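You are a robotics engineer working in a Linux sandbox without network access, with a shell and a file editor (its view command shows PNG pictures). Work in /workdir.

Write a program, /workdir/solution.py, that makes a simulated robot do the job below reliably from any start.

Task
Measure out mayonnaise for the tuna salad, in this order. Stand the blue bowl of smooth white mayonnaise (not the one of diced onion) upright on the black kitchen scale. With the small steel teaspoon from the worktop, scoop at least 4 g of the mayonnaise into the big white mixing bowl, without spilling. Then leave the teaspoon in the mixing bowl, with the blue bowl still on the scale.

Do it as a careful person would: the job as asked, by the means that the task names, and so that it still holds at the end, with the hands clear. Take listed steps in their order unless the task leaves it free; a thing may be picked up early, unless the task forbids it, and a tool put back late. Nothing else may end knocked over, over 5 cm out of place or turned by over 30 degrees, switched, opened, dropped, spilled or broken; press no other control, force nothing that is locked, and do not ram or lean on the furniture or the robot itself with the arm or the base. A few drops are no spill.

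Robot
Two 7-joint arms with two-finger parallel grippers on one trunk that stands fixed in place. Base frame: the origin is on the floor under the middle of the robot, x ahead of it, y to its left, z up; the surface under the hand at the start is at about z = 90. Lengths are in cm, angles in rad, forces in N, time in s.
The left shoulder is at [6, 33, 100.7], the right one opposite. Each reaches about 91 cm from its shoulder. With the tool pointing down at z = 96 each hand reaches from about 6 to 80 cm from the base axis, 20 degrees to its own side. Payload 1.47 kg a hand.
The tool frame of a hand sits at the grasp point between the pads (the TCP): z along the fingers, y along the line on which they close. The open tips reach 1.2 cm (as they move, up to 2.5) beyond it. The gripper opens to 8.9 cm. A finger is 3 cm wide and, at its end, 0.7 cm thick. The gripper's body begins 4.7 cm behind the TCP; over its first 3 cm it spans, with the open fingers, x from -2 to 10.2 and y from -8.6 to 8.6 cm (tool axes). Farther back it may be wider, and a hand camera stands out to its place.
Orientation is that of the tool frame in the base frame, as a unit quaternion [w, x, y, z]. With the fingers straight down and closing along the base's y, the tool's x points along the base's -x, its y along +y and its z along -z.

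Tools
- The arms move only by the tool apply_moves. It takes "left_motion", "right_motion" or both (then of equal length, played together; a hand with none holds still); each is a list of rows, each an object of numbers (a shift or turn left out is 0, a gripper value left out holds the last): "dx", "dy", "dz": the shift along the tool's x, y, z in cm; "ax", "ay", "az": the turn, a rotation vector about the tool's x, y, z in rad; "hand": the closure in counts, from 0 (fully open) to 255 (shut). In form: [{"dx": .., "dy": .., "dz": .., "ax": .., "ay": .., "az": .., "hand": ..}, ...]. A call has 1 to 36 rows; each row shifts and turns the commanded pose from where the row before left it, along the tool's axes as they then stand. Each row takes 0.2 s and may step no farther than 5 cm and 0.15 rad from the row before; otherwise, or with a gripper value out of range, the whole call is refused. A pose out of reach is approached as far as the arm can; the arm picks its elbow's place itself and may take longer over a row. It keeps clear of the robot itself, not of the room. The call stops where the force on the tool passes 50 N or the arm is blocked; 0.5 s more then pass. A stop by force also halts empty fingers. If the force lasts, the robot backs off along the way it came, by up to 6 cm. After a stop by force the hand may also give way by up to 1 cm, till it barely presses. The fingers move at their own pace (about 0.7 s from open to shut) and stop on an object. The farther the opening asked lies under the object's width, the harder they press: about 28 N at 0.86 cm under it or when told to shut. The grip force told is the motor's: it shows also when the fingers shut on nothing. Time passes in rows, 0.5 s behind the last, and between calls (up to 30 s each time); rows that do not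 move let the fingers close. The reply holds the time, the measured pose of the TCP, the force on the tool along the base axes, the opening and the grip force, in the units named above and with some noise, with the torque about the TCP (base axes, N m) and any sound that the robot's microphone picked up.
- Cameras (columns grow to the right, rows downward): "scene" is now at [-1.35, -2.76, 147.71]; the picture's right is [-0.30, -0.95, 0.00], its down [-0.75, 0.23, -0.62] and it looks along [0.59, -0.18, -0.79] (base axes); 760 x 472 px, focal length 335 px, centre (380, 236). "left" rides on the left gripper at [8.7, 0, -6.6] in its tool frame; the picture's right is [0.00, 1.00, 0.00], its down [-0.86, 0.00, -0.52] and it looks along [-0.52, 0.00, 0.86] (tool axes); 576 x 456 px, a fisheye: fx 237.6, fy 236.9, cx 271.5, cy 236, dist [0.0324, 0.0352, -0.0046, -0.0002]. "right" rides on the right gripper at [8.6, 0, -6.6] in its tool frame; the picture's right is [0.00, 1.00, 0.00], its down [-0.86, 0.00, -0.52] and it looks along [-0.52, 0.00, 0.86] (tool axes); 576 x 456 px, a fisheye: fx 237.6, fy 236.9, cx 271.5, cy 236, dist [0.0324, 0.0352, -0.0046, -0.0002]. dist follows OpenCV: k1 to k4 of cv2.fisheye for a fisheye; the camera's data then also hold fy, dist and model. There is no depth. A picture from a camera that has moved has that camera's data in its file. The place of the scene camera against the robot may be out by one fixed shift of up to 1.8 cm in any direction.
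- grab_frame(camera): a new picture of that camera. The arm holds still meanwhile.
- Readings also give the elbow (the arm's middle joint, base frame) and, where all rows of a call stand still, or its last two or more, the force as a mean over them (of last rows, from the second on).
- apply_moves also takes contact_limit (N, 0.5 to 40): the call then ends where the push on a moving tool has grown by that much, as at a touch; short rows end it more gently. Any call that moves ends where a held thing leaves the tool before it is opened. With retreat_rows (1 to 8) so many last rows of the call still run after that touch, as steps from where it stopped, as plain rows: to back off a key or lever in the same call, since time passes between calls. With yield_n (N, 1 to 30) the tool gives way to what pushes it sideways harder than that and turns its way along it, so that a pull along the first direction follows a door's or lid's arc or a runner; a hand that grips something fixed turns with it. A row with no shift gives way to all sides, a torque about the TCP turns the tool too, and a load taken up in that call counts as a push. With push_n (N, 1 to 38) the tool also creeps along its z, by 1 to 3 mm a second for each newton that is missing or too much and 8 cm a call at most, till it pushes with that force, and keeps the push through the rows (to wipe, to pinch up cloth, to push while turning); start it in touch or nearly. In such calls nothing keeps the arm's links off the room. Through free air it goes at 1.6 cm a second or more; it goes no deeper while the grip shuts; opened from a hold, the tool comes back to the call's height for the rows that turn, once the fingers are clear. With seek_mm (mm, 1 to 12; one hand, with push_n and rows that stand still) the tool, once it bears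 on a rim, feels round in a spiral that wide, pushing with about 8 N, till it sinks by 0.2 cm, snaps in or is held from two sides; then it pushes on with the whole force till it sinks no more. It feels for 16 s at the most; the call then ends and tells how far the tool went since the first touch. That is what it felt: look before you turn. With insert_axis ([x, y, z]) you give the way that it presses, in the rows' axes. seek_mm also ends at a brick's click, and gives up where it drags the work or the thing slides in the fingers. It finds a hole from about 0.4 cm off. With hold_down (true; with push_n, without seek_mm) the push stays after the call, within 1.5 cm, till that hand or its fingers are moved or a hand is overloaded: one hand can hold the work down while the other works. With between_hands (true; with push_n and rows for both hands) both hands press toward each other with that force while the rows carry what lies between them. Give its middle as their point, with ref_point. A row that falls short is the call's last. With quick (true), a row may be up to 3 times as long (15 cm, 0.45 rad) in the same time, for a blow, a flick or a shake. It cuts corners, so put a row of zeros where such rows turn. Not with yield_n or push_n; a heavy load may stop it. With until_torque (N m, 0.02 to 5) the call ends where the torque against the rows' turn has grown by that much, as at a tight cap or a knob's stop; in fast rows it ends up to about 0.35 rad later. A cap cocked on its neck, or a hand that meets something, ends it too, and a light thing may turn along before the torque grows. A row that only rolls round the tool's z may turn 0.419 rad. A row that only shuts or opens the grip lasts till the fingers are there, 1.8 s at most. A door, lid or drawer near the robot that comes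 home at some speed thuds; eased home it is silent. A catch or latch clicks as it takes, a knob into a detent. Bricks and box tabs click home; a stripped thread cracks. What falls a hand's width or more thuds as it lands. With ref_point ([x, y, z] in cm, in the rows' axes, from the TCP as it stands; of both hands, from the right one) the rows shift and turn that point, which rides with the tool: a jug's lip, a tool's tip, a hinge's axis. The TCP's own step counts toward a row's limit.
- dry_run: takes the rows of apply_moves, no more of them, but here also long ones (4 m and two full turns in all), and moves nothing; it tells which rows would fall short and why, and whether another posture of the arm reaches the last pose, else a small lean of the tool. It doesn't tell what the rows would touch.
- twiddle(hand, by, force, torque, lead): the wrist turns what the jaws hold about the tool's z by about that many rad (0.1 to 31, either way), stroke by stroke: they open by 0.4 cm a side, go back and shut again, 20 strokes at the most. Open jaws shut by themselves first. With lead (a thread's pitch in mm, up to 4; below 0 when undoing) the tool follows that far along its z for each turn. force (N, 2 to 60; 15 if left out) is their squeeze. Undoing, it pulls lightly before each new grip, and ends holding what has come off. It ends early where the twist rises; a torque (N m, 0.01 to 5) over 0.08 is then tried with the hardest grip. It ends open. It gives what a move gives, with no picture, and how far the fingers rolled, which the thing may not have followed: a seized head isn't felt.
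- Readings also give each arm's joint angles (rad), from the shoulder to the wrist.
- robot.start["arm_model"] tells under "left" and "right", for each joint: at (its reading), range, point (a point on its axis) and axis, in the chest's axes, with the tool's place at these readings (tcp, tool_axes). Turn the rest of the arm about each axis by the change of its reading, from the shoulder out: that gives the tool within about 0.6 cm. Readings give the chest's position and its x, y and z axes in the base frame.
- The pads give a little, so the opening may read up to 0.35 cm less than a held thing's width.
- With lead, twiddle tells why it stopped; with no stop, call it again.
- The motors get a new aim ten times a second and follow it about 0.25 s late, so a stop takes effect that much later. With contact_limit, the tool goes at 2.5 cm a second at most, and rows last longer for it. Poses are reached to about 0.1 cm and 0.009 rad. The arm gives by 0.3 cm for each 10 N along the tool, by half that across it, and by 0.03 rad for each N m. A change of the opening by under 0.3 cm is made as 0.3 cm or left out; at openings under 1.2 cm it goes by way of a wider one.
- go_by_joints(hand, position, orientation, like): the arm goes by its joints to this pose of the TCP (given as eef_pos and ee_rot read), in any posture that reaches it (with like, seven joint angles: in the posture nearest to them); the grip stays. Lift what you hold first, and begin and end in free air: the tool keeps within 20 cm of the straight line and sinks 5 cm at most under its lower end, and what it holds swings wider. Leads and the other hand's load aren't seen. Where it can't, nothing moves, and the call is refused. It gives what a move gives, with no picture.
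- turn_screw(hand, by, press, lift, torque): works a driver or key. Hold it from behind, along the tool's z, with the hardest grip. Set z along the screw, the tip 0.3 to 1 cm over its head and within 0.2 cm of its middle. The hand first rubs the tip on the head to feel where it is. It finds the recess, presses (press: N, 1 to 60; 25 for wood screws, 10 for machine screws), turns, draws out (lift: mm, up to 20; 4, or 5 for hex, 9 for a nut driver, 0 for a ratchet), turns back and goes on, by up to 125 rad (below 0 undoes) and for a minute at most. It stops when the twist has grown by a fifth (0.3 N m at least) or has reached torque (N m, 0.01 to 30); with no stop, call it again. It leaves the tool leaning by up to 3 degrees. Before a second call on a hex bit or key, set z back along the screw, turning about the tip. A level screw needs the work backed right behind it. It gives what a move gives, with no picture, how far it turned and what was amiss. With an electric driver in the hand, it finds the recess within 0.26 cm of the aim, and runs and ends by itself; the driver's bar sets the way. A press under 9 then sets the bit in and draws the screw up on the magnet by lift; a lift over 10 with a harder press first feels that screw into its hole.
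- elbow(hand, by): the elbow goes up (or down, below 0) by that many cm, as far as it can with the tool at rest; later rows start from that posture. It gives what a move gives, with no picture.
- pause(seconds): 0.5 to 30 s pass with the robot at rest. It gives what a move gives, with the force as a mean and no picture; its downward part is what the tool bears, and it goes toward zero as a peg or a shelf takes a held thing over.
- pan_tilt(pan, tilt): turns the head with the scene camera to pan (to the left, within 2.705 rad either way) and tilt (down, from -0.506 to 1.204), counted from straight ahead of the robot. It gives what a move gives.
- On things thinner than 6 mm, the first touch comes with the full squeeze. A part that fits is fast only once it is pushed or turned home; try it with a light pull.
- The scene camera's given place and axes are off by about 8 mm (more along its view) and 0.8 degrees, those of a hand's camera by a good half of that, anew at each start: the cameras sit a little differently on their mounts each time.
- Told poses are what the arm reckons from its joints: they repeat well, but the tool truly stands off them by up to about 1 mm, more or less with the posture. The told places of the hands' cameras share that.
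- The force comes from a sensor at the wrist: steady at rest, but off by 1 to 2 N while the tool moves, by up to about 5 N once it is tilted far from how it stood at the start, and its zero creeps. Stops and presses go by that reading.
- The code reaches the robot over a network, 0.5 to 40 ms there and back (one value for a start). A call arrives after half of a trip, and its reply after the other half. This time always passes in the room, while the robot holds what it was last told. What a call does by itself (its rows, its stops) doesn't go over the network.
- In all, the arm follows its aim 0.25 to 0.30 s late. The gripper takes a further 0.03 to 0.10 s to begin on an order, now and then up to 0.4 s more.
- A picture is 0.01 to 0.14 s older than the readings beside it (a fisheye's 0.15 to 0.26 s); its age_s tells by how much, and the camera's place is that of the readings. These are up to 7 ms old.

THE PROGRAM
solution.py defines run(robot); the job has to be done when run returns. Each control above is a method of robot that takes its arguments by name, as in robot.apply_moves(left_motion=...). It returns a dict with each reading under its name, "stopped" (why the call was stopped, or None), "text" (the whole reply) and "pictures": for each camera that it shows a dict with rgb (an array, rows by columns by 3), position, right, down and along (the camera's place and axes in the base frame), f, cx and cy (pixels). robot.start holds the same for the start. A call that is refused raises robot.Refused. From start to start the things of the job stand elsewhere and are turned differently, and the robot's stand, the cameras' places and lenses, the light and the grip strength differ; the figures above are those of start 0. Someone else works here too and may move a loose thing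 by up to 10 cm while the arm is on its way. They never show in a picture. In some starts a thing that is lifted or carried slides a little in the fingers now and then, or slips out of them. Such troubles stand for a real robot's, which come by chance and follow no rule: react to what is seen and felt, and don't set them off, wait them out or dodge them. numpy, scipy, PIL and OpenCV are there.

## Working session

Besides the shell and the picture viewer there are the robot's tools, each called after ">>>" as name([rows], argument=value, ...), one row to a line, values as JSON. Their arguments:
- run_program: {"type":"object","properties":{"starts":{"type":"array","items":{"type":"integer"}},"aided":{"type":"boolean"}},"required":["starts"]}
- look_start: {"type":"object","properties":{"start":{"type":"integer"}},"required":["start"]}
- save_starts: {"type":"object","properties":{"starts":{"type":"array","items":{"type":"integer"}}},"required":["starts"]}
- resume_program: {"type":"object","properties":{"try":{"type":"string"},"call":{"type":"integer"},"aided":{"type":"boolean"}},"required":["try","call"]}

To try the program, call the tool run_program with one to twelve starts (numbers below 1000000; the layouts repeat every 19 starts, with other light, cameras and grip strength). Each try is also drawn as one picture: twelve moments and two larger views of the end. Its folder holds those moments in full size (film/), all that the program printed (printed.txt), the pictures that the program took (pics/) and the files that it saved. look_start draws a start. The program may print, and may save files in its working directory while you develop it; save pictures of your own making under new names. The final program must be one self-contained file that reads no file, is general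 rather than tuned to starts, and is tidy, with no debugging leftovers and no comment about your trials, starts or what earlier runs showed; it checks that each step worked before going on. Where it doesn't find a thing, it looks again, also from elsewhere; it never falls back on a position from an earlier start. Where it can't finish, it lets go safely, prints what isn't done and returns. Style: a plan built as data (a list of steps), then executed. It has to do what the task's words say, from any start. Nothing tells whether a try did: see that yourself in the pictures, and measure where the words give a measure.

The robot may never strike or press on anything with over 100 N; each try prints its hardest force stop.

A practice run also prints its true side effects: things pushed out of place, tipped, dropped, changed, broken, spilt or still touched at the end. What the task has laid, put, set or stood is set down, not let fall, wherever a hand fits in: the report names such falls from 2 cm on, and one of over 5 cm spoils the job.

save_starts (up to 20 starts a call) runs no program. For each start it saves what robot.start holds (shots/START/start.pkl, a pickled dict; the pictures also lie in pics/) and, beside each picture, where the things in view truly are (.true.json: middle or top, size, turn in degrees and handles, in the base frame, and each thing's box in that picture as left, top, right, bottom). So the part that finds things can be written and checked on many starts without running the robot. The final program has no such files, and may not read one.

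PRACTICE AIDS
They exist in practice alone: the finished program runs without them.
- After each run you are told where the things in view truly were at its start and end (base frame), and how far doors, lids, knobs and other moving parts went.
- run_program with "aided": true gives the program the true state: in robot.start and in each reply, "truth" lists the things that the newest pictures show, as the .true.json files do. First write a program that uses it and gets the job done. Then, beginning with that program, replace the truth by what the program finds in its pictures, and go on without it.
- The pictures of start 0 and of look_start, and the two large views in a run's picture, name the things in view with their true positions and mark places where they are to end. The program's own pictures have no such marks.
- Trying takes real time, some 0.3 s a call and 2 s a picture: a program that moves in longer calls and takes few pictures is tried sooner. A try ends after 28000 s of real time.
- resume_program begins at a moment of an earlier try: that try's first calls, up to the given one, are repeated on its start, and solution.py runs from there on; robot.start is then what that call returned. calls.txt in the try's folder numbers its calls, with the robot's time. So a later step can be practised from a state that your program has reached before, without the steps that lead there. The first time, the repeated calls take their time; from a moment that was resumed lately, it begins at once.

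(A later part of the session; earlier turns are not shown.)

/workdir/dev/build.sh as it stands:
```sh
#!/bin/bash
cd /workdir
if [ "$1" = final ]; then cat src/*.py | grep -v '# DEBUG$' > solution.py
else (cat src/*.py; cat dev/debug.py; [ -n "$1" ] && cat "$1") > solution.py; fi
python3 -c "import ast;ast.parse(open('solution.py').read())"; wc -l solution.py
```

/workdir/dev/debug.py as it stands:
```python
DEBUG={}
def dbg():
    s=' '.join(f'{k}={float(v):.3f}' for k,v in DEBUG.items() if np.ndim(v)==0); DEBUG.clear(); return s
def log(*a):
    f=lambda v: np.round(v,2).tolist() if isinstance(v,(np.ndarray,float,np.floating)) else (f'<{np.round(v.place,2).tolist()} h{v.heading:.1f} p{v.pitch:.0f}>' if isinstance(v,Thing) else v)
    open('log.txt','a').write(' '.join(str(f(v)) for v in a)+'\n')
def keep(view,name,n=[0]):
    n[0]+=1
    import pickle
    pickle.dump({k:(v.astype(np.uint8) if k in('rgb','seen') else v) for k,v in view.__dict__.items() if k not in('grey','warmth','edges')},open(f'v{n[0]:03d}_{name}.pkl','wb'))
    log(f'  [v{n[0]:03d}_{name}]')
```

```bash
cd /workdir && cat src/e_arm.py; ls runs/048_start80 runs/048_start80/pics | tail -40; tail -60 runs/048_start80/calls.txt | cut -c1-220
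```

```text
# ---------------------------------------------------------------------------- the arms

CAMERA_MOUNT = np.array([8.7, 0.0, -6.6])
CAMERA_LEAN = 31.0
PALM_EDGE = np.array([3.8, 0.0, -4.7])
PAD_HALF, SHUT_TIP = 1.5, 2.5
PAD_CORNER = np.array([-1.1, 0.0, 2.0])
FLATTEST_LEAN = 58.0
FULL_OPENING = 8.9
TRAVEL_HEIGHT = WORKTOP + 15.0
PARKING = {"left": ((28.0, 48.0, 120.0), aim(20, 15)), "right": ((25.0, -50.0, 120.0), aim(-20, 15))}


def box(xs, ys, zs):
    return np.array(list(product(xs, ys, zs)), float)


def finger_parts(opening):
    """Points on the pads and on the links behind them, in the tool's frame: one array for each part."""
    half, tip = opening / 2, SHUT_TIP - 1.3 * (opening / FULL_OPENING) ** 2.5
    return [part for side in (-1, 1) for part in (
        box(np.linspace(-PAD_HALF, PAD_HALF, 5), (side * half, side * (half + 0.68)), tip - np.arange(5.0)),
        box((-0.8, 0, 0.8), (side * half, side * (half + 1.3)), tip - 1.1 - np.arange(5.0)))]


def linkage_parts(opening):
    """Corners of the two linkages that carry the fingers, in the tool's frame."""
    half, back = opening / 2, -1.3 * (opening / FULL_OPENING) ** 2.5
    return [np.vstack([box((-1.2, 1.2), (side * half, side * (half + 2.4)), (back - 1.4, back - 3.5)),
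                       box((-1.2, 1.2), (side * (half / 2 + 6.2),), (back - 3.8, -7.0))]) for side in (-1, 1)]


def body_points(opening):
    """Points on the gripper behind its fingers and on its camera, in the tool's frame."""
    knuckle = 6.4 + opening / 4
    return np.vstack([box((-2.5, 0, 2.5), np.linspace(-5.2, 5.2, 5), (-4.7, -8)),
                      box((-1, 1), (-knuckle, knuckle), (-5.0 - opening / 6,)),
                      box((-5.5,), (-2, 2), (-8, -12)),
                      box((4.5, 7, 10.2), (-1.5, 1.5), (-5.5, -8.5))])


def hand_points(opening):
    return np.vstack([*finger_parts(opening), body_points(opening)])


def clearance(points, thing):
    """How far each point stays outside a round thing that stands on the worktop (below 0: inside)."""
    return np.maximum(apart(points, thing.place) - thing.radius, points[..., 2] - thing.place[2])


class Arm:
    """One arm with its gripper and camera. Both arms share `readings` and `things` and keep them up to date."""

    def __init__(self, robot, side, readings, things):
        self.robot, self.side, self.readings, self.things = robot, side, readings, things
        self.shift = np.zeros(3)
        self.held, self.held_width, self.hold = None, 0.0, None
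        model = robot.start["arm_model"][side]
        chest, axes = np.array(robot.start["chest position"]), np.array(robot.start["chest axes"])
        self.rest, self.limits = np.array(model["at"]), np.array(model["range"])
        self.joint_points = chest + np.array(model["point"]) @ axes
        self.joint_axes = np.array(model["axis"]) @ axes
        self.rest_pose = chest + np.array(model["tcp"]) @ axes, (np.array(model["tool_axes"]) @ axes).T
        self.shoulder = self.joint_points[0]

    @property
    def tcp(self):
        return np.array(self.readings[f"{self.side}_eef_pos"], float)

    @property
    def tool(self):
        return Rotation.from_quat(np.roll(self.readings[f"{self.side}_ee_rot"], -1)).as_matrix()

    @property
    def opening(self):
        return self.readings[f"{self.side}_gripper_width"]

    @property
    def pose(self):
        return self.tcp, self.tool

    def outward(self, point):
        """The heading from the shoulder to a point."""
        return bearing(np.asarray(point) - self.shoulder)

    def forward(self, angles):
        """The tool's pose, and a point and the direction of each joint's axis, at these joint angles."""
        rotation, origin, points, axes = np.eye(3), np.zeros(3), [], []
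        turns = Rotation.from_rotvec(self.joint_axes * (angles - self.rest)[:, None]).as_matrix()
        for point, axis, step in zip(self.joint_points, self.joint_axes, turns):
            points.append(rotation @ point + origin)
            axes.append(rotation @ axis)
            origin, rotation = origin + rotation @ (point - step @ point), rotation @ step
        return rotation @ self.rest_pose[0] + origin, rotation @ self.rest_pose[1], np.array(points), np.array(axes)

    def posture(self, tcp, tool):
        """Joint angles for a pose with the elbow up and a little bent, or None if it is out of reach."""
        angles = np.array([0.4, 0.2, 0.0, 1.8, 0.0, 1.3, 0.0])
        for _ in range(80):
            now, now_tool, points, axes = self.forward(angles)
            miss = np.r_[(tcp - now) / 30, Rotation.from_matrix(tool @ now_tool.T).as_rotvec()]
            if np.linalg.norm(miss) < 1e-3:
                return angles if angles[3] > 0.7 else None
            jacobian = np.vstack([np.cross(axes, now - points).T / 30, axes.T])
            jacobian[:, 2] = 0
            change = jacobian.T @ np.linalg.solve(jacobian @ jacobian.T + 1e-3 * np.eye(6), miss)
            angles = angles + change * min(1.0, 0.4 / np.abs(change).max())
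            angles[:6] = np.clip(angles[:6], *self.limits[:6].T)
            angles[6] = (angles[6] + np.pi) % (2 * np.pi) - np.pi
        return None

    def reaches(self, tcp, tool):
        return self.posture(tcp, tool) is not None

    def call(self, control, **arguments):
        """Runs a control and returns why it stopped early, if it did. Notices a thing that has slipped out."""
        try:
            self.readings.update(getattr(self.robot, control)(**arguments))
        except self.robot.Refused as refusal:
            raise Trouble(f"the robot refused a move ({refusal})") from refusal
        stopped = self.readings["stopped"]
        log(self.readings["time_s"], self.side, control, self.tcp, 'F', self.readings[f"{self.side}_force"], 'w', self.opening, 'q', np.array(self.readings[f"{self.side}_joint angles"]), 'el', np.round(self.readings[f"{self.side}_elbow"]), stopped or '', self.readings.get('sound', '') if 'sound' in self.readings['text'] else '')  # DEBUG
        if self.held and self.opening < max(self.held_width - 0.9, 0.15):
            name = self.held
            self.release(FULL_OPENING)
            raise Trouble(f"the {name} slipped out of the fingers")
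        return stopped

    def rows(self, poses, speed, turn_rate):
        """Rows of apply_moves that lead straight through the poses, at cm/s and degrees/s."""
        tcp, tool, rows = self.tcp, self.tool, []
        for goal, goal_tool in poses:
            twist = Rotation.from_matrix(tool.T @ goal_tool).as_rotvec()
            seconds = max(np.linalg.norm(goal - tcp) / speed, np.degrees(np.linalg.norm(twist)) / turn_rate)
            count = max(1, int(np.ceil(seconds / 0.2)))
            for _ in range(count):
                values = np.r_[tool.T @ (goal - tcp), twist] / count
                rows.append(dict(zip(("dx", "dy", "dz", "ax", "ay", "az"), map(float, values))))
                tool = tool @ Rotation.from_rotvec(twist / count).as_matrix()
            tcp = np.asarray(goal, float)
        return rows

    def would_reach(self, poses):
        """Whether the arm can go through the poses from its present posture."""
        reply = self.robot.dry_run(**{f"{self.side}_motion": self.rows(poses, 40.0, 60.0)})
        return "every row is in reach" in reply["text"]

    def play(self, rows, **options):
        for first in range(0, len(rows), 36):
            stopped = self.call("apply_moves", **{f"{self.side}_motion": rows[first:first + 36]}, **options)
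            if stopped:
                return stopped
        return None

    def move(self, *poses, speed=20.0, turn_rate=40.0):
        """Goes through the poses in free air."""
        stopped = self.play(self.rows(poses, speed, turn_rate))
        if stopped or np.linalg.norm(self.tcp - poses[-1][0]) > 1.0 or angle_between(self.tool, poses[-1][1]) > 5:
            raise Trouble(f"the {self.side} hand did not get where it should ({stopped or 'out of reach'})")

    def feel(self, *poses, limit, speed=2.5, turn_rate=20.0):
        """Goes slowly through the poses; stops and returns True where it meets `limit` newtons."""
        return bool(self.play(self.rows(poses, speed, turn_rate), contact_limit=limit))

    def grip(self, width):
        self.play([{"hand": int(np.clip(255 * (1 - width / FULL_OPENING), 0, 255))}])

    def take(self, name, widths):
        """Shuts the fingers on a thing, and checks by the opening that they hold it."""
        self.grip(widths[0] - 1.0)
        if not widths[0] < self.opening < widths[1]:
            self.grip(widths[1] + 1.5)
            raise Trouble(f"the fingers missed the {name}")
        self.held, self.held_width = name, self.opening

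    def release(self, width):
        self.things[self.held] = self.hold.lying(*self.pose) if self.hold else Thing(self.tcp)
        self.held = self.hold = None
        self.grip(width)

    def wait(self, seconds):
        self.call("pause", seconds=seconds)

    def within_reach(self, tcp, tool):
        """The pose, drawn toward the middle of the arm's range as far as is needed to reach it."""
        while not self.reaches(tcp, tool) and abs(apart(tcp, self.shoulder) - 42) > 2:
            tcp = tcp - 1.5 * np.sign(apart(tcp, self.shoulder) - 42) * towards(self.outward(tcp))
        return tcp, tool

    def rise(self, height=TRAVEL_HEIGHT):
        if self.tcp[2] < height - 0.5:
            self.move(self.within_reach(at_height(self.tcp, height), self.tool), speed=12.0)

    def travel(self, tcp, tool):
        """Goes to a pose over the things on the worktop; the wrist turns the way that avoids its stop."""
        self.rise()
        above = self.within_reach(at_height(tcp, max(tcp[2], TRAVEL_HEIGHT)), tool)
        wrist = [wrap(bearing(axes[:, 1]) + 90 - self.outward(place)) for place, axes in ((self.tcp, self.tool), above)]
        halfway = (self.tcp + above[0]) / 2
        detour = [(halfway, aim(self.outward(halfway) + np.mean(wrist), 15))] if np.ptp(wrist) > 150 else []
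        self.move(*detour, above, (tcp, tool))

    def park(self):
        """Goes aside, out of the scene camera's way, into a fresh elbow-up posture."""
        tcp, tool = np.array(PARKING[self.side][0]), PARKING[self.side][1]
        if np.linalg.norm(self.tcp - tcp) < 1 and angle_between(self.tool, tool) < 5:
            return
        self.rise(TRAVEL_HEIGHT + 8)
        self.call("go_by_joints", hand=self.side, position=tcp.tolist(), like=self.posture(tcp, tool).tolist(),
                  orientation=np.roll(Rotation.from_matrix(tool).as_quat(), 1).tolist())

    def picture(self):
        self.wait(0.5)
        reply = self.robot.grab_frame(camera=self.side); self.truth = reply.get('truth'); return reply["pictures"][self.side]  # DEBUG
        return self.robot.grab_frame(camera=self.side)["pictures"][self.side]

    def look(self):
        """A view from the hand's camera. The gripper and a held spoon, which is followed, count as not seen."""
        view, (tcp, tool) = View(self.picture(), self.shift), self.pose
        for part in finger_parts(self.opening) + linkage_parts(self.opening):
            view.hide(tcp + part @ tool.T)
        view.seen[int(view.project(tcp + tool @ PALM_EDGE)[1]):] = 0
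        view.tcp, view.tool, view.opening, view.truth, view.hold = tcp, tool, self.opening, self.truth, self.hold and (self.hold.head, self.hold.level)  # DEBUG
        keep(view, self.side)  # DEBUG
        if self.hold:
            self.hold = self.hold.followed(view, tcp, tool)
            for part in np.split(self.hold.in_tool(spoon_outline(0.35)[0]), 2):
                view.hide(tcp + part @ tool.T)
        return view

    def look_down_on(self, point, height=26.0):
        """Takes the camera over a point, `height` above the worktop, and returns its view."""
        tool = aim(self.outward(point), CAMERA_LEAN + 4)
        camera = at_height(point, WORKTOP + height) - 2 * towards(self.outward(point))
        self.travel(*self.within_reach(camera - tool @ CAMERA_MOUNT, tool))
        return self.look()

    def look_from_both_sides(self, point):
        return [self.look_down_on(point + 10 * towards(self.outward(point) + side)) for side in (115, -115)]

    def calibrate(self):
        """Finds how the camera sits on its mount; returns whether the fingers showed clearly enough."""
        self.shift, sharpness = camera_shift(self.picture(), self.tcp, self.tool, self.opening)
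        log('calib', self.side, self.shift, sharpness)  # DEBUG
        return sharpness > 2.5


366_left.json
366_left.png
369_left.json
369_left.png
374_left.json
374_left.png
377_left.json
377_left.png
380_left.json
380_left.png
384_left.json
384_left.png
387_left.json
387_left.png
390_left.json
390_left.png
395_left.json
395_left.png
398_left.json
398_left.png
401_left.json
401_left.png
405_left.json
405_left.png
408_left.json
408_left.png
411_left.json
411_left.png
416_left.json
416_left.png
419_left.json
419_left.png
422_left.json
422_left.png
426_left.json
426_left.png
429_left.json
429_left.png
432_left.json
432_left.png
331 447.6 s pause
332 447.7 s grab_frame
333 449.0 s apply_moves
334 450.0 s pause
335 450.1 s grab_frame
336 451.8 s apply_moves
337 452.8 s pause
338 452.8 s grab_frame
339 458.8 s apply_moves
340 460.3 s apply_moves
341 461.3 s pause
342 461.3 s grab_frame
343 462.7 s apply_moves
344 463.7 s pause
345 463.7 s grab_frame
346 465.5 s apply_moves
347 466.5 s pause
348 466.5 s grab_frame
349 472.4 s apply_moves
350 473.8 s apply_moves
351 474.8 s pause
352 474.8 s grab_frame
353 476.3 s apply_moves
354 477.3 s pause
355 477.3 s grab_frame
356 479.1 s apply_moves
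357 480.1 s pause
358 480.1 s grab_frame
359 486.4 s apply_moves
360 487.7 s apply_moves
361 488.7 s pause
362 488.7 s grab_frame
363 490.1 s apply_moves
364 491.1 s pause
365 491.1 s grab_frame
366 492.9 s apply_moves
367 493.9 s pause
368 493.9 s grab_frame
369 499.9 s apply_moves
370 501.2 s apply_moves
371 502.2 s pause
372 502.2 s grab_frame
373 503.6 s apply_moves
374 504.6 s pause
375 504.6 s grab_frame
376 506.4 s apply_moves
377 507.4 s pause
378 507.4 s grab_frame
379 513.2 s apply_moves
380 514.5 s apply_moves
381 515.5 s pause
382 515.5 s grab_frame
383 516.9 s apply_moves
384 517.9 s pause
385 517.9 s grab_frame
386 519.7 s apply_moves
387 520.7 s pause
388 520.7 s grab_frame
389 527.5 s apply_moves
390 529.1 s go_by_joints
```

```bash
cd /workdir && sed -n 225,335p runs/048_start80/calls.txt | awk '{printf "%s %s %s | ", $1,$2,$4} END {print ""}'; ls runs/048_start80/pics/*.png | xargs -n1 basename | tr '\n' ' '; cat dev/t13.py | head -40; cat dev/mont.py; cat dev/mk.py; ls runs/048_start80
```

```text
225 300.5 apply_moves | 226 301.9 apply_moves | 227 302.9 pause | 228 302.9 grab_frame | 229 304.3 apply_moves | 230 305.7 apply_moves | 231 306.6 apply_moves | 232 307.4 apply_moves | 233 308.9 apply_moves | 234 309.9 pause | 235 310.0 grab_frame | 236 311.3 apply_moves | 237 312.3 pause | 238 312.4 grab_frame | 239 313.9 apply_moves | 240 314.9 pause | 241 314.9 grab_frame | 242 319.4 apply_moves | 243 320.9 go_by_joints | 244 325.5 apply_moves | 245 326.5 pause | 246 326.5 grab_frame | 247 328.3 apply_moves | 248 330.3 go_by_joints | 249 331.1 apply_moves | 250 333.4 apply_moves | 251 334.4 pause | 252 334.4 grab_frame | 253 335.8 apply_moves | 254 336.8 pause | 255 336.8 grab_frame | 256 338.4 apply_moves | 257 339.4 pause | 258 339.4 grab_frame | 259 344.6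 apply_moves | 260 346.3 apply_moves | 261 347.3 pause | 262 347.3 grab_frame | 263 349.3 apply_moves | 264 350.4 pause | 265 350.4 grab_frame | 266 351.6 apply_moves | 267 352.9 apply_moves | 268 353.9 pause | 269 353.9 grab_frame | 270 356.7 apply_moves | 271 357.7 pause | 272 357.7 grab_frame | 273 360.2 apply_moves | 274 361.3 pause | 275 361.3 grab_frame | 276 368.5 apply_moves | 277 370.0 apply_moves | 278 371.1 pause | 279 371.1 grab_frame | 280 373.4 apply_moves | 281 374.7 apply_moves | 282 375.5 apply_moves | 283 376.8 apply_moves | 284 377.8 pause | 285 377.9 grab_frame | 286 379.2 apply_moves | 287 380.2 pause | 288 380.2 grab_frame | 289 382.0 apply_moves | 290 383.0 pause | 291 383.0 grab_frame | 292 389.7 apply_moves | 293 391.6 go_by_joints | 294 395.4 apply_moves | 295 396.4 pause | 296 396.4 grab_frame | 297 398.8 apply_moves | 298 401.5 go_by_joints | 299 402.3 apply_moves | 300 405.6 apply_moves | 301 406.6 pause | 302 406.6 grab_frame | 303 408.0 apply_moves | 304 409.0 pause | 305 409.0 grab_frame | 306 410.8 apply_moves | 307 411.8 pause | 308 411.8 grab_frame | 309 417.9 apply_moves | 310 419.3 apply_moves | 311 420.3 pause | 312 420.3 grab_frame | 313 421.6 apply_moves | 314 422.7 pause | 315 422.7 grab_frame | 316 424.4 apply_moves | 317 425.4 pause | 318 425.5 grab_frame | 319 431.5 apply_moves | 320 432.9 apply_moves | 321 433.9 pause | 322 433.9 grab_frame | 323 435.3 apply_moves | 324 436.3 pause | 325 436.3 grab_frame | 326 438.1 apply_moves | 327 439.1 pause | 328 439.1 grab_frame | 329 445.3 apply_moves | 330 446.6 apply_moves | 331 447.6 pause | 332 447.7 grab_frame | 333 449.0 apply_moves | 334 450.0 pause | 335 450.1 grab_frame | 
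000_left.png 000_right.png 000_scene.png 003_left.png 007_right.png 009_scene.png 013_right.png 016_right.png 020_right.png 023_right.png 027_right.png 031_right.png 034_right.png 041_right.png 049_right.png 057_left.png 060_left.png 064_left.png 070_left.png 073_left.png 087_left.png 091_left.png 094_left.png 099_left.png 102_left.png 107_left.png 115_left.png 118_left.png 122_left.png 128_right.png 135_left.png 138_left.png 142_left.png 147_left.png 152_left.png 155_left.png 168_left.png 171_left.png 174_left.png 179_left.png 182_left.png 186_left.png 194_left.png 197_left.png 200_left.png 206_right.png 213_left.png 216_left.png 219_left.png 224_left.png 229_left.png 232_left.png 244_left.png 247_left.png 251_left.png 255_left.png 258_left.png 263_left.png 270_left.png 273_left.png 276_left.png 282_right.png 288_left.png 292_left.png 295_left.png 299_left.png 302_left.png 306_left.png 310_left.png 313_left.png 317_left.png 324_left.png 327_left.png 330_left.png 336_right.png 342_left.png 345_left.png 348_left.png 353_left.png 356_left.png 359_left.png 363_left.png 366_left.png 369_left.png 374_left.png 377_left.png 380_left.png 384_left.png 387_left.png 390_left.png 395_left.png 398_left.png 401_left.png 405_left.png 408_left.png 411_left.png 416_left.png 419_left.png 422_left.png 426_left.png 429_left.png 432_left.png exec(open('/workdir/dev/env.py').read())
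def leaning(views,bowl,radius,rests):
    spoons=[]
    for azimuth, swing, (rest, pitch) in product(np.arange(0, 360, 1.0), np.arange(-21, 22, 3.0), rests):
        spoon = Thing(bowl.place - radius * towards(azimuth), wrap(azimuth + swing), pitch)
        spoons.append(replace(spoon, place=spoon.points(-handle_point(rest))))
    return fit_spoon(views, best_spoon(views, spoons, buried=True), rise=True, pitch=True, buried=True)
def view_of(f):
    v=View(load(f)); d=load(f)
    # tool pose from the camera's axes
    right,down,along=d['right'],d['down'],d['along']
    x=-0.86*down-0.52*along; z=-0.52*down+0.86*along
    tool=np.stack([x/np.linalg.norm(x),right,z/np.linalg.norm(z)],1)
    v.tcp=d['position']-tool@CAMERA_MOUNT; v.tool=tool; v.opening=8.88
    return remask(v)
def triples(d):
    F=sorted(glob.glob(d+'/pics/*_right.png'),key=lambda f:int(os.path.basename(f).split('_')[0]))
    N=[int(os.path.basename(f).split('_')[0]) for f in F]
    return F,N
if __name__=='__main__':
  d='runs/040_start55'
  for ns in ((158,161,164),(168,171,174)):
    V=[view_of(f'{d}/pics/{n}_right.png') for n in ns]
    mix=find_mixing_bowl(V[0],np.array([49,-35,100.]),12.0)
    t=time.time(); s,m=leaning(V,mix,10.2,((-6.0,-44),(-4.7,-51),(-3.2,-58)))
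    log(ns,mix.place,mix.radius,s.place,s.heading,s.pitch,'match',float(m),'head clearance',float(clearance(s.points(SPOON_HEAD),mix)),time.time()-t,[float(np.round(spoon_match([v],s.points(SPOON_OUTLINE),True),2)) for v in V])
import sys,glob
from PIL import Image,ImageDraw
# usage: mont.py cols scale files...
cols=int(sys.argv[1]); sc=float(sys.argv[2]); fs=sys.argv[3:]
crop=None
if fs[0][0]=='[': crop=eval(fs[0]); fs=fs[1:]
ims=[Image.open(f).convert('RGB') for f in fs]
if crop: ims=[i.crop(crop) for i in ims]
w=int(min(i.width for i in ims)*sc); h=int(min(i.height for i in ims)*sc)
W=Image.new('RGB',(w*cols,h*((len(ims)+cols-1)//cols)))
for k,i in enumerate(ims):
    i=i.resize((int(i.width*sc),int(i.height*sc)),Image.LANCZOS); x=(i.width-w)//2; i=i.crop((x,0,x+w,h))
    ImageDraw.Draw(i).text((2,2),fs[k].replace('runs/','').replace('pics/',''),fill=(255,255,0))
    W.paste(i,((k%cols)*w,(k//cols)*h))
W.save('tmp/m.png')
# mk.py RUN t script [more files] : builds solution.py = debug build + setup(robot) restoring the state of RUN at time t + script
import sys,re,pickle,subprocess,json
run,t=sys.argv[1],float(sys.argv[2]); st=int(run.split('start')[1])
s=pickle.load(open(f'/workdir/shots/{st}/start.pkl','rb'))
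model={k:s[k] for k in('arm_model','chest position','chest axes')}
things={};shift={};hold=None;weights=[]
for l in open(f'/workdir/runs/{run}/log.txt'):
    m=re.match(r'([\d.]+) (left|right) ',l)
    if m and float(m[1])>t+0.01: break
    if m:=re.match(r'(?:spot (.*?)|find spoon|refit) <(\[.*?\]) h(\S+) p(\S+)>',l): things[m[1] or 'teaspoon']=(json.loads(m[2]),float(m[3]),float(m[4]))
    if m:=re.match(r'calib (\w+) (\[.*?\])',l): shift[m[1]]=json.loads(m[2])
    if m:=re.match(r'   hold .* (\[.*?\]) (\S+)$',l): hold=(json.loads(m[1]),float(m[2]))
    if m:=re.match(r'weight (\d+)',l): weights.append(int(m[1]))
src=f'''
def setup(robot):
    for k,v in {model!r}.items(): robot.start.setdefault(k,v)
    kitchen = Kitchen(robot); arm = kitchen.spoon_arm
    for n,(p,h,pi) in {things!r}.items(): kitchen.things[n]=Thing(np.array(p),h,pi,radius={{MIXING_BOWL:MIXING_RADIUS,BLUE_BOWL:MAYO_RADIUS}}.get(n,0))
    for a in kitchen.arms: a.shift=np.array({shift!r}[a.side])
    kitchen.weights={weights!r}; hold={hold!r}
    if hold: kitchen.spoon_in_use=True
    if hold and 0.3<arm.opening<1.3: arm.held=SPOON; arm.held_width=arm.opening; arm.hold=Hold(np.array(hold[0]),aim(0,hold[1]))
    return kitchen,arm
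'''+''.join(open(f).read() for f in sys.argv[3:])
open('/workdir/tmp/x.py','w').write(src); subprocess.run(['/workdir/dev/build.sh','tmp/x.py'])
print([l.strip() for l in open(f'/workdir/runs/{run}/calls.txt') if re.match(r'\d+ [\d.]+ s',l) and abs(float(l.split()[1])-t)<0.06])
calls.txt
film
film.png
pics
printed.txt
solution.py
```

```bash
cd /workdir && P=runs/048_start80/pics; python3 dev/mont.py 3 1.0 $P/306_left.png $P/313_left.png $P/317_left.png $P/324_left.png $P/342_left.png $P/345_left.png; cat dev/env.py | head -60; cat dev/build.sh
```

```text
import glob,pickle,json,time,sys,os
DEBUG={}
for f in sorted(glob.glob('/workdir/src/*.py')): exec(compile(open(f).read(),f,'exec'))
from PIL import Image
def load(f):
    f=f.replace('.png','').replace('.json','')
    d=json.load(open(f+'.json')); d={k:(np.array(v) if isinstance(v,list) else v) for k,v in d.items()}
    d['rgb']=np.array(Image.open(f+'.png').convert('RGB')); return d
def dbg(): 
    s=' '.join(f'{k}={float(v):.3f}' for k,v in DEBUG.items() if np.ndim(v)==0); DEBUG.clear(); return s
def shift_of(start,h):
    s=pickle.load(open(f'/workdir/shots/{start}/start.pkl','rb'))
    q=s[h+'_ee_rot']; R=Rotation.from_quat([*q[1:],q[0]]).as_matrix()
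    return camera_shift(s['pictures'][h],np.array(s[h+'_eef_pos']),R,s[h+'_gripper_width'])[0]
def truths(d):
    T={}
    for c in ('scene','left','right'):
        for o in json.load(open(f'{d}/pics/000_{c}.true.json'))['things']: T[o['name']]=o
    return T
def loadv(f):
    d=pickle.load(open(f,'rb')); v=View.__new__(View); v.__dict__.update(d)
    v.rgb=v.rgb.astype(np.float32); v.seen=v.seen.astype(np.float32); v.grey=v.rgb.mean(axis=2); v.warmth=(v.rgb[...,0]-v.rgb[...,2])/(3*v.grey+20); return v
def log(*a): print(*[np.round(v,2).tolist() if isinstance(v,(np.ndarray,float)) else v for v in a])
def keep(*a): pass
def tile(ims,cols,out='tmp/m.png'):
    ims=[np.clip(i,0,255).astype(np.uint8) for i in ims]; ims=[np.dstack([i]*3) if i.ndim==2 else i for i in ims]
    h=max(i.shape[0] for i in ims)+2; w=max(i.shape[1] for i in ims)+2
    W=np.zeros((h*((len(ims)+cols-1)//cols),w*cols,3),np.uint8)
    for k,i in enumerate(ims): W[(k//cols)*h:(k//cols)*h+i.shape[0],(k%cols)*w:(k%cols)*w+i.shape[1]]=i
    Image.fromarray(W).save(out)
def remask(v):
    v.seen[:]=1; rows, columns = np.indices(v.grey.shape)
    v.seen[np.hypot(columns - v.centre[0], rows - v.centre[1]) > 1.17 * v.focal[0]] = 0
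    for part in finger_parts(v.opening)+linkage_parts(v.opening): v.hide(v.tcp+part@v.tool.T)
    v.seen[int(v.project(v.tcp + v.tool @ PALM_EDGE)[1]):] = 0
    return v
class FakeRobot:
    class Refused(Exception): pass
    def __init__(s,start): s.start=pickle.load(open(f'/workdir/shots/{start}/start.pkl','rb'))
def fake_arm(side,start=11):
    r=FakeRobot(start); return Arm(r,side,dict(r.start),{})
#!/bin/bash
cd /workdir
if [ "$1" = final ]; then cat src/*.py | grep -v '# DEBUG$' > solution.py
else (cat src/*.py; cat dev/debug.py; [ -n "$1" ] && cat "$1") > solution.py; fi
python3 -c "import ast;ast.parse(open('solution.py').read())"; wc -l solution.py
```

View /workdir/tmp/m.png

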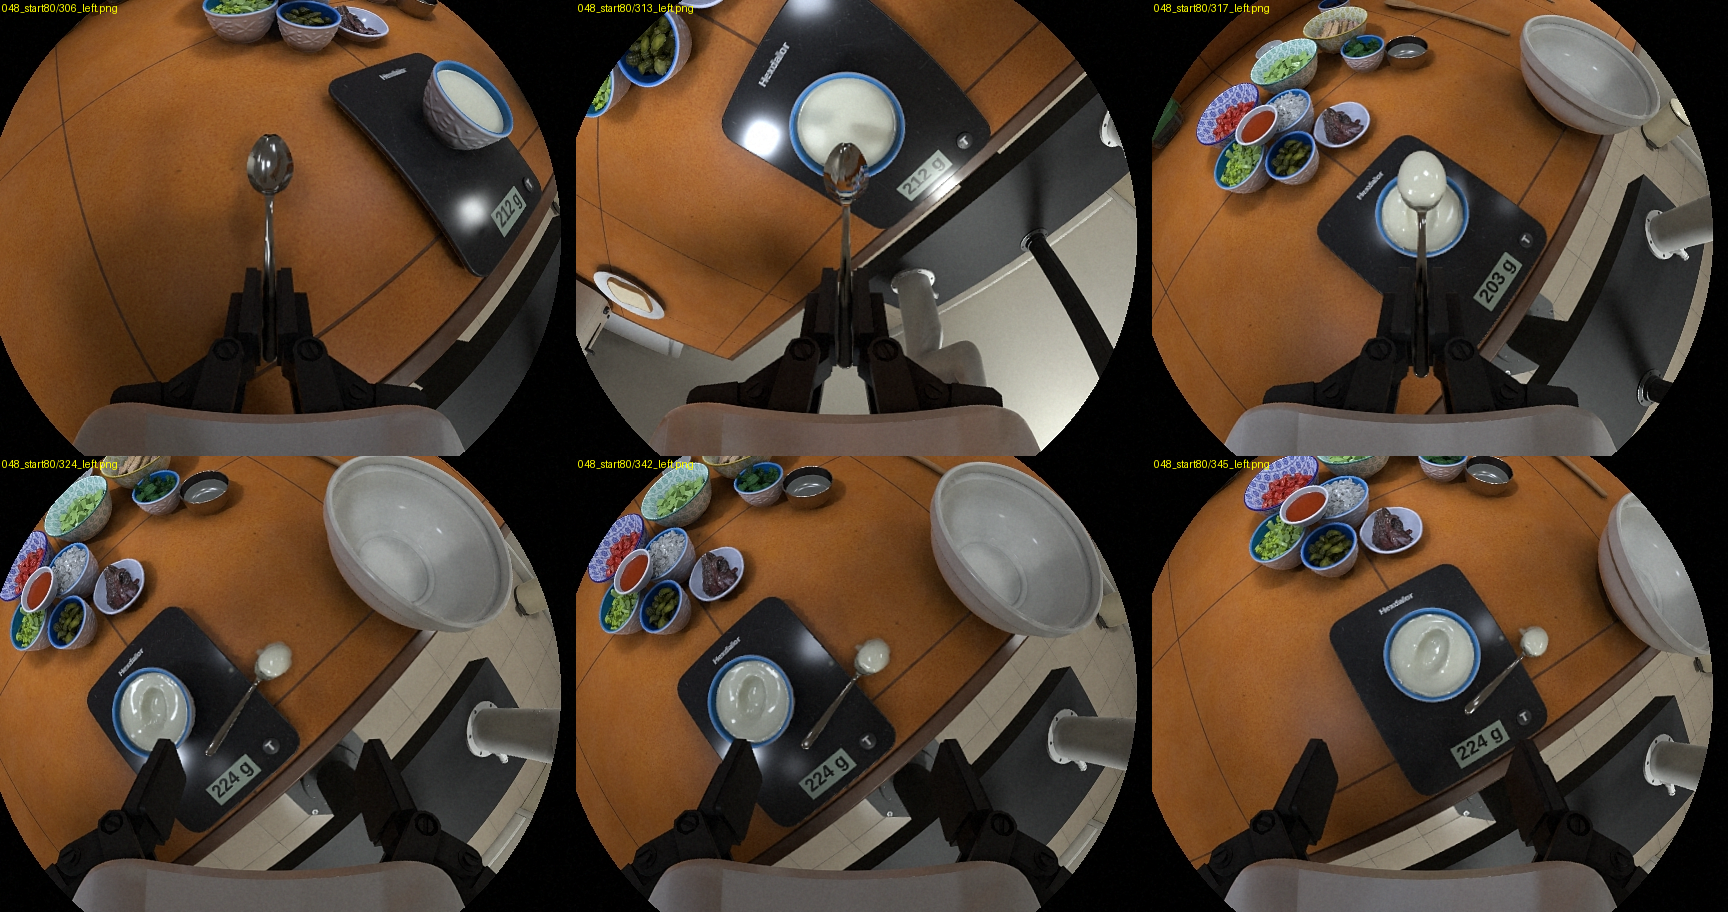

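```bash
cd /workdir && cat src/c_find.py
```

```text
# ---------------------------------------------------------------------------- finding things
# Each finder searches one view within `half` of `middle` and returns a Thing, or None.

def find_mayonnaise(view, middle, half, smooth):
    """A blue rim round a white filling, `smooth` unless scooped from; `middle` is at the height of the rim."""
    cell = 0.25
    grid = plan_grid(middle, np.add(half, 5), cell)
    seen = view.sample(view.seen, grid)
    radius = np.hypot(*stencil(4.5, cell))
    white, warmth = view.sample(view.rgb.min(axis=2), grid), view.sample(view.warmth, grid)
    filling, rim = radius < 2.2, np.abs(radius - 3.85) < 0.25
    brightness = mean_seen(white, seen, filling)
    grain = mean_seen(np.abs(white - cv2.GaussianBlur(white, (0, 0), 1.5)), seen, filling) / (brightness + 10)
    blueness = mean_seen(np.clip(warmth, -0.06, 0.06), seen, filling) - mean_seen(warmth, seen, rim)
    evenness = np.exp(-(grain / 0.035) ** 2) if smooth else 1.0
    score = within(grid, middle, half) * np.clip(blueness, 0, 0.3) * brightness / 255 * evenness
    if score.max() < 0.035:
        return None
    rough = grid[peak(score)]
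    blue = np.clip(-view.warmth, -0.05, 0.12)

    def fit(xy):
        centre = at_height(xy, rough[2])
        return view.contrast(blue, *(centre + ellipse(r, r) for r in (MAYO_RADIUS - 0.2, MAYO_RADIUS + 0.15)))

    best, _ = climb(fit, rough[:2], [0.1, 0.1], 3)
    DEBUG.update(score=score.max(), grain=grain[peak(score)], bright=brightness[peak(score)], blue=blueness[peak(score)], second=(score * (apart(grid, rough) > 4)).max(), edge=_)  # DEBUG
    return Thing(at_height(best, rough[2]), radius=MAYO_RADIUS)


def find_mixing_bowl(view, middle, half):
    """A big, light, colourless disc with the worktop round it."""
    cell, rim = 0.5, WORKTOP + MIXING_HEIGHT
    grid = plan_grid(at_height(middle, rim), np.add(half, 14), cell)
    foreign = view.foreign()
    colour = np.ptp(view.rgb, axis=2) / (view.grey + 10)
    pale = foreign * np.clip((view.grey - 35) / 35, 0, 1) * np.clip(2.5 - 5 * colour, 0, 1)
    radius = np.hypot(*stencil(14, cell))
    seen = view.sample(view.seen, grid)
    inside, around = radius < MIXING_RADIUS - 0.3, np.abs(radius - MIXING_RADIUS - 1.5) < 1.2
    score = (mean_seen(view.sample(pale, grid), seen, inside) ** 3
             * mean_seen(view.sample(1 - foreign, grid), seen, around))
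    if score.max() < 0.25:
        return None
    rough = grid[peak(score)]
    outward = ellipse(1, 1, 120)
    sight = view.position - (rough + MIXING_RADIUS * outward)
    outward = outward[(outward * sight).sum(axis=1) < 0.4 * sight[:, 2]]

    def fit(xy):
        centre = at_height(xy, rim - 0.2)
        return sum(view.contrast(pale, centre + (MIXING_RADIUS - band) * outward,
                                 centre + (MIXING_RADIUS + band) * outward) for band in (0.15, 0.4, 0.9))

    best, _ = climb(fit, rough[:2], [0.4, 0.4], 4)
    DEBUG.update(score=score.max(), second=(score * (apart(grid, rough) > 10)).max(), edge=_)  # DEBUG
    return Thing(at_height(best, rim), radius=MIXING_RADIUS)


def find_scale(view, middle, half, heading=None):
    """A black plate on the worktop; its heading runs from the display to the pan and may be known roughly."""
    cell, top = 0.5, WORKTOP + SCALE_HEIGHT
    grid = plan_grid(at_height(middle, top), np.add(half, 16), cell)
    foreign = view.foreign()
    seen = view.sample(view.seen, grid)
    black = view.sample(foreign * np.clip((110 - view.grey) / 40, 0.3, 1), grid)
    bare = view.sample(1 - foreign, grid)
    found = []
    for angle in np.arange(-90, 90, 10) if heading is None else heading + np.arange(-30, 31, 10):
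        along, across = stencil(16, cell, angle)
        beyond = np.maximum(np.abs(along) - SCALE_HALF[0], np.abs(across) - SCALE_HALF[1])
        border, around = np.abs(beyond + 2) < 1.8, np.abs(beyond - 1.5) < 1
        score = mean_seen(black, seen, border) ** 2 * mean_seen(bare, seen, around)
        found.append((score.max(), *grid[peak(score)][:2], angle))
    score, *rough = max(found)
    if score < 0.25:
        return None

    def fit(pose):
        plate = Thing(at_height(pose, top), pose[2])
        edge = plate.points(rectangle(*SCALE_HALF))
        outward = plate.points(rectangle(*np.add(SCALE_HALF, 1))) - edge
        edge[(outward * (view.position - edge)).sum(axis=1) > 0, 2] -= SCALE_HEIGHT - 0.5
        return sum(view.contrast(foreign, edge - band * outward, edge + band * outward) for band in (0.2, 0.7))

    best, _ = climb(fit, rough, [0.4, 0.4, 3.0], 4)
    DEBUG.update(score=score, edge=_)  # DEBUG
    if heading is not None:
        return Thing(at_height(best, top), best[2])
    window = plan_grid((DISPLAY_OFFSET, 0, 0), DISPLAY_HALF, 0.2)
    green = view.rgb[..., 1] - (view.rgb[..., 0] + view.rgb[..., 2]) / 2
    return max((Thing(at_height(best, top), wrap(best[2] + flip)) for flip in (0, 180)),
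               key=lambda plate: view.sample(green, plate.points(window)).mean())


def ridge(plan, stretch, across):
    """By how much a thin strip stands out against the ground on both of its sides."""
    left, strip, right = (mean_under(plan, stretch & (np.abs(across - aside) < 0.35)) for aside in (-1.0, 0, 1.0))
    return np.clip(strip - np.maximum(left, right), 0, 1)


def glimpse_spoon(view, middle, half):
    """Steel of a teaspoon's shape and length on the bare worktop; this works from afar."""
    cell = 0.25
    grid = plan_grid(at_height(middle, WORKTOP + SPOON_MIDDLE), np.add(half, 9), cell)
    steel = view.sample(view.foreign() * view.seen, grid)
    searched = within(grid, middle, half)
    found = []
    for heading in range(0, 360, 6):
        along, across = stencil(9.5, cell, heading)
        oval = np.hypot((along - HEAD_OFFSET) / HEAD_HALF[0], across / HEAD_HALF[1])
        head = mean_under(steel, oval < 0.9) - mean_under(steel, (np.abs(oval - 1.45) < 0.2) & (along > 2.5))
        neck, handle, beyond = (ridge(steel, np.abs(along - at) < length / 2, across)
                                for at, length in ((-0.6, 4.0), (-4.6, 4.0), (-8.6, 1.6)))
        beside = mean_under(steel, (np.abs(along - 1) < 6) & (np.abs(np.abs(across) - 2.6) < 0.8))
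        score = searched * head * np.sqrt(neck * handle) * (1 - beyond) * (1 - beside) ** 2
        found.append((score.max(), *grid[peak(score)][:2], heading))
    score, *rough = max(found)
    DEBUG.update(score=score, second=max([f[0] for f in found if apart(f[1:3], rough[:2]) > 8] + [0]))  # DEBUG
    return Thing(at_height(rough, grid[0, 0, 2]), wrap(rough[2])) if score > 0.11 else None


def find_dishes(views, middle, half):
    """The small round dishes near `middle`: rims on which views from different places agree."""
    cell, radii = 0.15, np.arange(2.9, 6.5, 0.15)
    level = plan_grid(at_height(middle, 0), np.add(half, 7), cell)
    offsets = np.fft.ifftshift((level - at_height(middle, 0)) @ np.array([1, 1j, 0]))
    rings = [np.exp(-((np.abs(offsets) - radius) / cell) ** 2) for radius in radii]
    rings = [np.fft.fft2(ring * np.exp(-2j * np.angle(offsets)) / ring.sum()) for ring in rings]
    heights = WORKTOP + np.arange(1.4, 7.3, 0.4)
    scores = np.zeros((len(radii), *level.shape[:2]), np.float32)
    tops = np.zeros_like(scores)
    for height in heights:
        grid = level + height * UP
        edges = sum(edge_field(view.sample(view.rgb, grid)) * view.sample(view.seen, grid) for view in views)
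        spectrum = np.fft.fft2(edges / len(views))
        for index, ring in enumerate(rings):
            score = np.fft.ifft2(spectrum * ring).real
            tops[index][score > scores[index]] = height
            scores[index] = np.maximum(scores[index], score)
    dishes = []
    while scores.max() > 0.3:
        index, row, column = peak(scores)
        nearby = scores[:, max(row - 1, 0):row + 2, max(column - 1, 0):column + 2].max(axis=(1, 2))
        outermost = max(i for i in range(index, min(index + 4, len(radii))) if nearby[i] >= 0.8 * nearby[index])
        dishes.append(Thing(at_height(level[row, column], tops[index, row, column]), radius=radii[outermost]))
        dishes[-1].heading = scores.max()  # DEBUG
        scores[apart(level, dishes[-1].place) < 0.5 * (radii[:, None, None] + dishes[-1].radius)] = 0
    return dishes


def dollop_area(view, mixing):
    """How many square cm of the mixing bowl's bottom are covered with something creamy."""
    cell = 0.1
    grid = plan_grid(at_height(mixing.place, WORKTOP + MIXING_FLOOR + 0.5), 7.0, cell)
    seen = cv2.erode(view.sample(view.seen, grid), np.ones((5, 5))) > 0.9
    plan = cv2.GaussianBlur(view.sample(view.rgb, grid), (0, 0), 2)
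    yellow = plan @ np.float32([-0.35, 1.0, -0.65]) / (plan.mean(axis=2) + 10)
    bottom = seen & (apart(grid, mixing.place) < 6.5)
    creamy = bottom & (yellow > np.percentile(yellow[bottom], 35) + 0.02) if bottom.any() else bottom
    DEBUG.update(yellow=yellow, creamy=creamy)  # DEBUG
    return ndimage.binary_opening(creamy, iterations=5).sum() * cell ** 2


# ---------------------------------------------------------------------------- the teaspoon's shape

def handle_point(along, side=0, grow=0.0):
    """A point on the handle's middle line or on one of its edges, in the spoon's own frame."""
    return np.stack([along, side * (np.interp(along, (-5.5, -2, 1.7), (0.4, 0.28, 0.14)) + grow),
                     np.interp(along, (-6.9, -3, 0, 2), (-0.59, 0.11, 0.48, 0.32))], -1)


def spoon_outline(grow=0.0):
    """Forty points round the head and forty round the handle, and the same a little farther along."""
    def points(step):
        angles, along = np.linspace(-2.6, 2.6, 40) + step, np.linspace(-6.4, 1.7, 18) + step
        head = np.stack([HEAD_OFFSET + (HEAD_HALF[0] + grow) * np.cos(angles),
                         (HEAD_HALF[1] + grow) * np.sin(angles), np.full(40, 0.15)], -1)
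        end = handle_point(np.full(4, -6.93 - grow), np.linspace(-0.4, 0.4, 4) + step)
        return np.vstack([head, handle_point(along[::-1], -1, grow), end, handle_point(along, 1, grow)])

    return np.stack([points(0.0), points(0.04)])


SPOON_OUTLINE = spoon_outline()
SPOON_HEAD = np.array([HEAD_OFFSET, 0.0, -0.3])
SPOON_MATCH, HANDLE_MATCH = 0.25, 0.4
UPSIDE_DOWN = (-2.0, 180.0)  # pitch and roll
# How the spoon leans in a bowl: the rim's inner radius, (resting point on the handle, pitch) pairs, the least match.
IN_BLUE_BOWL = MAYO_RADIUS - 0.3, ((-0.9, -27), (0.1, -35)), HANDLE_MATCH
IN_MIXING_BOWL = MIXING_RADIUS - 0.7, ((-5.6, -46), (-3.9, -55)), SPOON_MATCH


def outline_fits(views, outlines):
    outlines = np.asarray(outlines)
    return np.mean([view.follows(outlines[..., 0, :, :], outlines[..., 1, :, :]) for view in views], axis=0)


def spoon_match(views, outlines, buried=False):
    """How well each placed SPOON_OUTLINE follows the views' edges, from 0 to 1; a `buried` head does not count."""
    head, handle = (np.maximum(part.mean(axis=-1), 0) for part in np.split(outline_fits(views, outlines), 2, axis=-1))
    return handle if buried else np.sqrt(head * handle)


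def spoon_likeness(views, spoon):
    """A stricter measure: edges all round and few just outside, no colour within, the same ground on both sides."""
    on, outside = outline_fits(views, spoon.points([SPOON_OUTLINE, spoon_outline(0.6)])).reshape(2, 8, 10).mean(axis=2)
    steel, ground = (np.array([view.sample(view.rgb, spoon.points(local)) for view in views])
                     for local in (handle_point(np.linspace(-6, 6, 25)), spoon_outline(0.9)[0].reshape(2, 40, 3)))
    colour = np.median(np.ptp(steel, axis=-1) / (steel.max(axis=-1) + 15))
    opposite = ground[:, :, ::-1]
    unlike = np.median(np.abs(ground - opposite).sum(axis=-1) / ((ground + opposite).sum(axis=-1) + 60))
    edges = np.exp(np.log(np.maximum(on - np.maximum(outside, 0) / 2, 0.02)).mean())
    return edges * np.clip(1.7 - 3 * colour, 0, 1) * np.clip(1.5 - 6 * unlike, 0, 1)


def best_spoon(views, spoons, buried=False):
    return spoons[int(np.argmax(spoon_match(views, [spoon.points(SPOON_OUTLINE) for spoon in spoons], buried)))]


def fit_spoon(views, spoon, rise=False, pitch=False, buried=False):
    """Shifts, turns and rolls the spoon till it fits the views best; it may also `rise` and `pitch`."""
    pose, match = climb(lambda p: spoon_match(views, Thing(p[:3], *p[3:]).points(SPOON_OUTLINE), buried),
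                        [*spoon.place, spoon.heading, spoon.pitch, spoon.roll],
                        [0.16, 0.16, 0.3 * rise, 1.5, 2.5 * pitch, 0 if buried else 10.0], 3)
    return Thing(pose[:3], *pose[3:]), match


def resting_matches(views, spoon):
    """How well a spoon that lies flat near this one fits the views: hollow side up, and hollow side down."""
    return [max(fit_spoon(views, Thing(spoon.place + shift, spoon.heading, *rest), rise=True)[1]
                for shift in ellipse(0.4, 0.4, 4)) for rest in ((0, 0), UPSIDE_DOWN)]


def spoon_candidates(view, middle, half, count=6):
    """The most spoon-like outlines in one view from above, whatever they lie on; their heights are vague."""
    cell = 0.18
    level = plan_grid(at_height(middle, 0), half + 8, cell)
    heights = WORKTOP + np.array([0.8, 2.4, 4.0, 5.6])
    spectra = np.array([np.fft.fft2(edge_field(view.sample(view.rgb, level + height * UP))
                                    * view.sample(view.seen, level + height * UP)) for height in heights])
    searched = within(level, middle, half)
    found = []
    for heading in range(0, 360, 3):
        points, ahead = Thing(np.zeros(3), heading).points(SPOON_OUTLINE)
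        doubled_normals = -np.exp(2j * np.angle((ahead - points) @ np.array([1, 1j, 0])))
        score = searched
        for part in np.split(np.arange(80), (20, 40)):
            kernel = np.zeros(level.shape[:2], np.complex64)
            np.add.at(kernel, tuple(-np.round(points[part, :2] / cell).astype(int).T), doubled_normals[part].conj())
            score = score * np.maximum(np.fft.ifft2(spectra * np.fft.fft2(kernel)).real, 0)
        layer, row, column = peak(score)
        found.append((score.max(), Thing(level[row, column] + heights[layer] * UP, heading)))
    candidates = []
    for _, spoon in sorted(found, key=lambda pair: -pair[0]):
        if all(apart(spoon.place, other.place) > 2.5 or abs(wrap(spoon.heading - other.heading)) > 20
               for other in candidates):
            candidates.append(spoon)
    return candidates[:count]


def placed_in_depth(views, candidate):
    """Gives a candidate from the first view the height and pitch on which all views agree."""
    head = candidate.points((HEAD_OFFSET, 0, 0))
    sight = (views[0].position - head) / np.linalg.norm(views[0].position - head)
    spoons = []
    for height, slope in product(WORKTOP + np.arange(0.5, 8.6, 0.3), np.arange(-0.9, 0.91, 0.04)):
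        axis = towards(candidate.heading) + slope * sight
        axis /= np.linalg.norm(axis)
        place = head + sight * (height - head[2]) / sight[2] - HEAD_OFFSET * axis
        spoons.append(Thing(place, bearing(axis), np.degrees(np.arcsin(axis[2]))))
    return fit_spoon(views, best_spoon(views, spoons), rise=True, pitch=True)[0]


def find_spoon(views, middle, half):
    """The teaspoon in views from different places, flat or propped up on something."""
    spoons = [placed_in_depth(views, candidate) for candidate in spoon_candidates(views[0], middle, half)]
    likeness = [spoon_likeness(views, spoon) for spoon in spoons]
    DEBUG.update(like=max(likeness), next=sorted(likeness)[-2], rank=np.argmax(likeness), pitch=spoons[int(np.argmax(likeness))].pitch, z=spoons[int(np.argmax(likeness))].place[2])  # DEBUG
    return spoons[int(np.argmax(likeness))] if max(likeness) > SPOON_MATCH else None


def find_leaning_spoon(views, bowl, rim, rests, least_match):
    """The teaspoon by its handle alone, as it leans on a bowl's rim with its head in mayonnaise."""
    spoons = []
    for azimuth, swing, (rest, pitch) in product(range(360), np.arange(-21, 22, 1.5), rests):
        spoon = Thing(bowl.place - rim * towards(azimuth), wrap(azimuth + swing), pitch)
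        spoons.append(replace(spoon, place=spoon.points(-handle_point(rest))))
    spoon, match = fit_spoon(views, best_spoon(views, spoons, buried=True), rise=True, pitch=True, buried=True)
    return spoon if match > least_match else None


def refit_spoon(view, spoon, buried):
    """The teaspoon's exact place, if it still lies within a centimetre of where it was seen."""
    nearby = [replace(spoon, place=spoon.place + shift, heading=spoon.heading + swing)
              for shift in plan_grid(np.zeros(3), 0.8, 0.16).reshape(-1, 3) for swing in (-3, -1.5, 0, 1.5, 3)]
    spoon, match = fit_spoon([view], best_spoon([view], nearby, buried), buried=buried)
    DEBUG.update(match=match)  # DEBUG
    return spoon if match > SPOON_MATCH else None


@dataclass
class Hold:
    """How the spoon sits in the hand: its head in the tool's frame, and the tool's axes when it lies level."""
    head: np.ndarray
    level: np.ndarray

    @classmethod
    def of(cls, spoon, tcp, tool):
        return cls((spoon.points(SPOON_HEAD) - tcp) @ tool, spoon.axes @ tool)

    @property
    def lean(self):
        return np.degrees(np.arctan2(self.level[0, 2], -self.level[2, 2]))

    def in_tool(self, local):
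        return self.head + (local - SPOON_HEAD) @ self.level

    def lying(self, tcp, tool):
        """The spoon's place and direction with the tool at this pose."""
        axis = tool @ self.level[0]
        return Thing(tcp + tool @ self.in_tool(np.zeros(3)), bearing(axis), np.degrees(np.arcsin(axis[2])))

    def pose(self, head_place, heading, dip=0.0, spin=0.0):
        """The tool's pose for the head at a place, dipped from level, and spun round the tool's axis."""
        dip = dip if spin else max(dip, self.lean - FLATTEST_LEAN)
        tool = turn("z", heading) @ turn("y", dip) @ self.level @ turn("z", spin)
        return head_place - tool @ self.head, tool

    def slid(self, along, dip, swing=0.0, up=0.0, aside=0.0):
        """The hold after the spoon has shifted and has turned about the pads."""
        level = Thing(np.zeros(3), swing, -dip).axes @ self.level
        return Hold(PAD_CORNER + (self.level @ (self.head - PAD_CORNER) + (along, aside, up)) @ level, level)

    def followed(self, view, tcp, tool):
        """The hold that the hand's own camera shows now; of two that fit alike, the one that has slid less."""
        def match(slides):
            outlines = [tcp + self.slid(*slide).in_tool(SPOON_OUTLINE) @ tool.T for slide in slides]
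            return spoon_match([view], outlines) - np.abs(slides) @ (0.04, 0.002, 0.004, 0.08, 0.04)

        slides = np.array(list(product(np.linspace(-1.8, 1.8, 25), np.arange(-12, 37, 2), (-1.2, 0, 1.2), [0], [0])))
        rough = slides[np.argmax(match(slides))]
        slide, value = climb(lambda one: match([one])[0], rough, [0.1, 1.2, 0.6, 0.1, 0.06], 2)
        log('   hold', slide, value, match([np.zeros(5)])[0], self.slid(*slide).head, self.slid(*slide).lean)  # DEBUG
        return self.slid(*slide) if value > SPOON_MATCH else self

    def lump_area(self, view, tcp, tool):
        """How many square cm of the spoon's head are heaped with something lighter than its smeared steel."""
        cell = 0.05
        grid = plan_grid((HEAD_OFFSET, 0, 0.15), HEAD_HALF, cell)
        on_head = np.linalg.norm((grid[..., :2] - (HEAD_OFFSET, 0)) / HEAD_HALF, axis=-1) < 0.9
        cream = cv2.GaussianBlur(view.sample(view.rgb, tcp + self.in_tool(grid) @ tool.T), (0, 0), 1) @ (1, 0, -0.4)
        steel = np.median(cream[on_head & (np.abs(grid[..., 0] - HEAD_OFFSET + 1) < 0.4)])
        disc = np.hypot(*stencil(0.35, cell)) < 0.36
        DEBUG.update(lump=ndimage.binary_opening(on_head & (cream > 1.13 * steel), disc))  # DEBUG
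        return ndimage.binary_opening(on_head & (cream > 1.13 * steel), disc).sum() * cell ** 2
```

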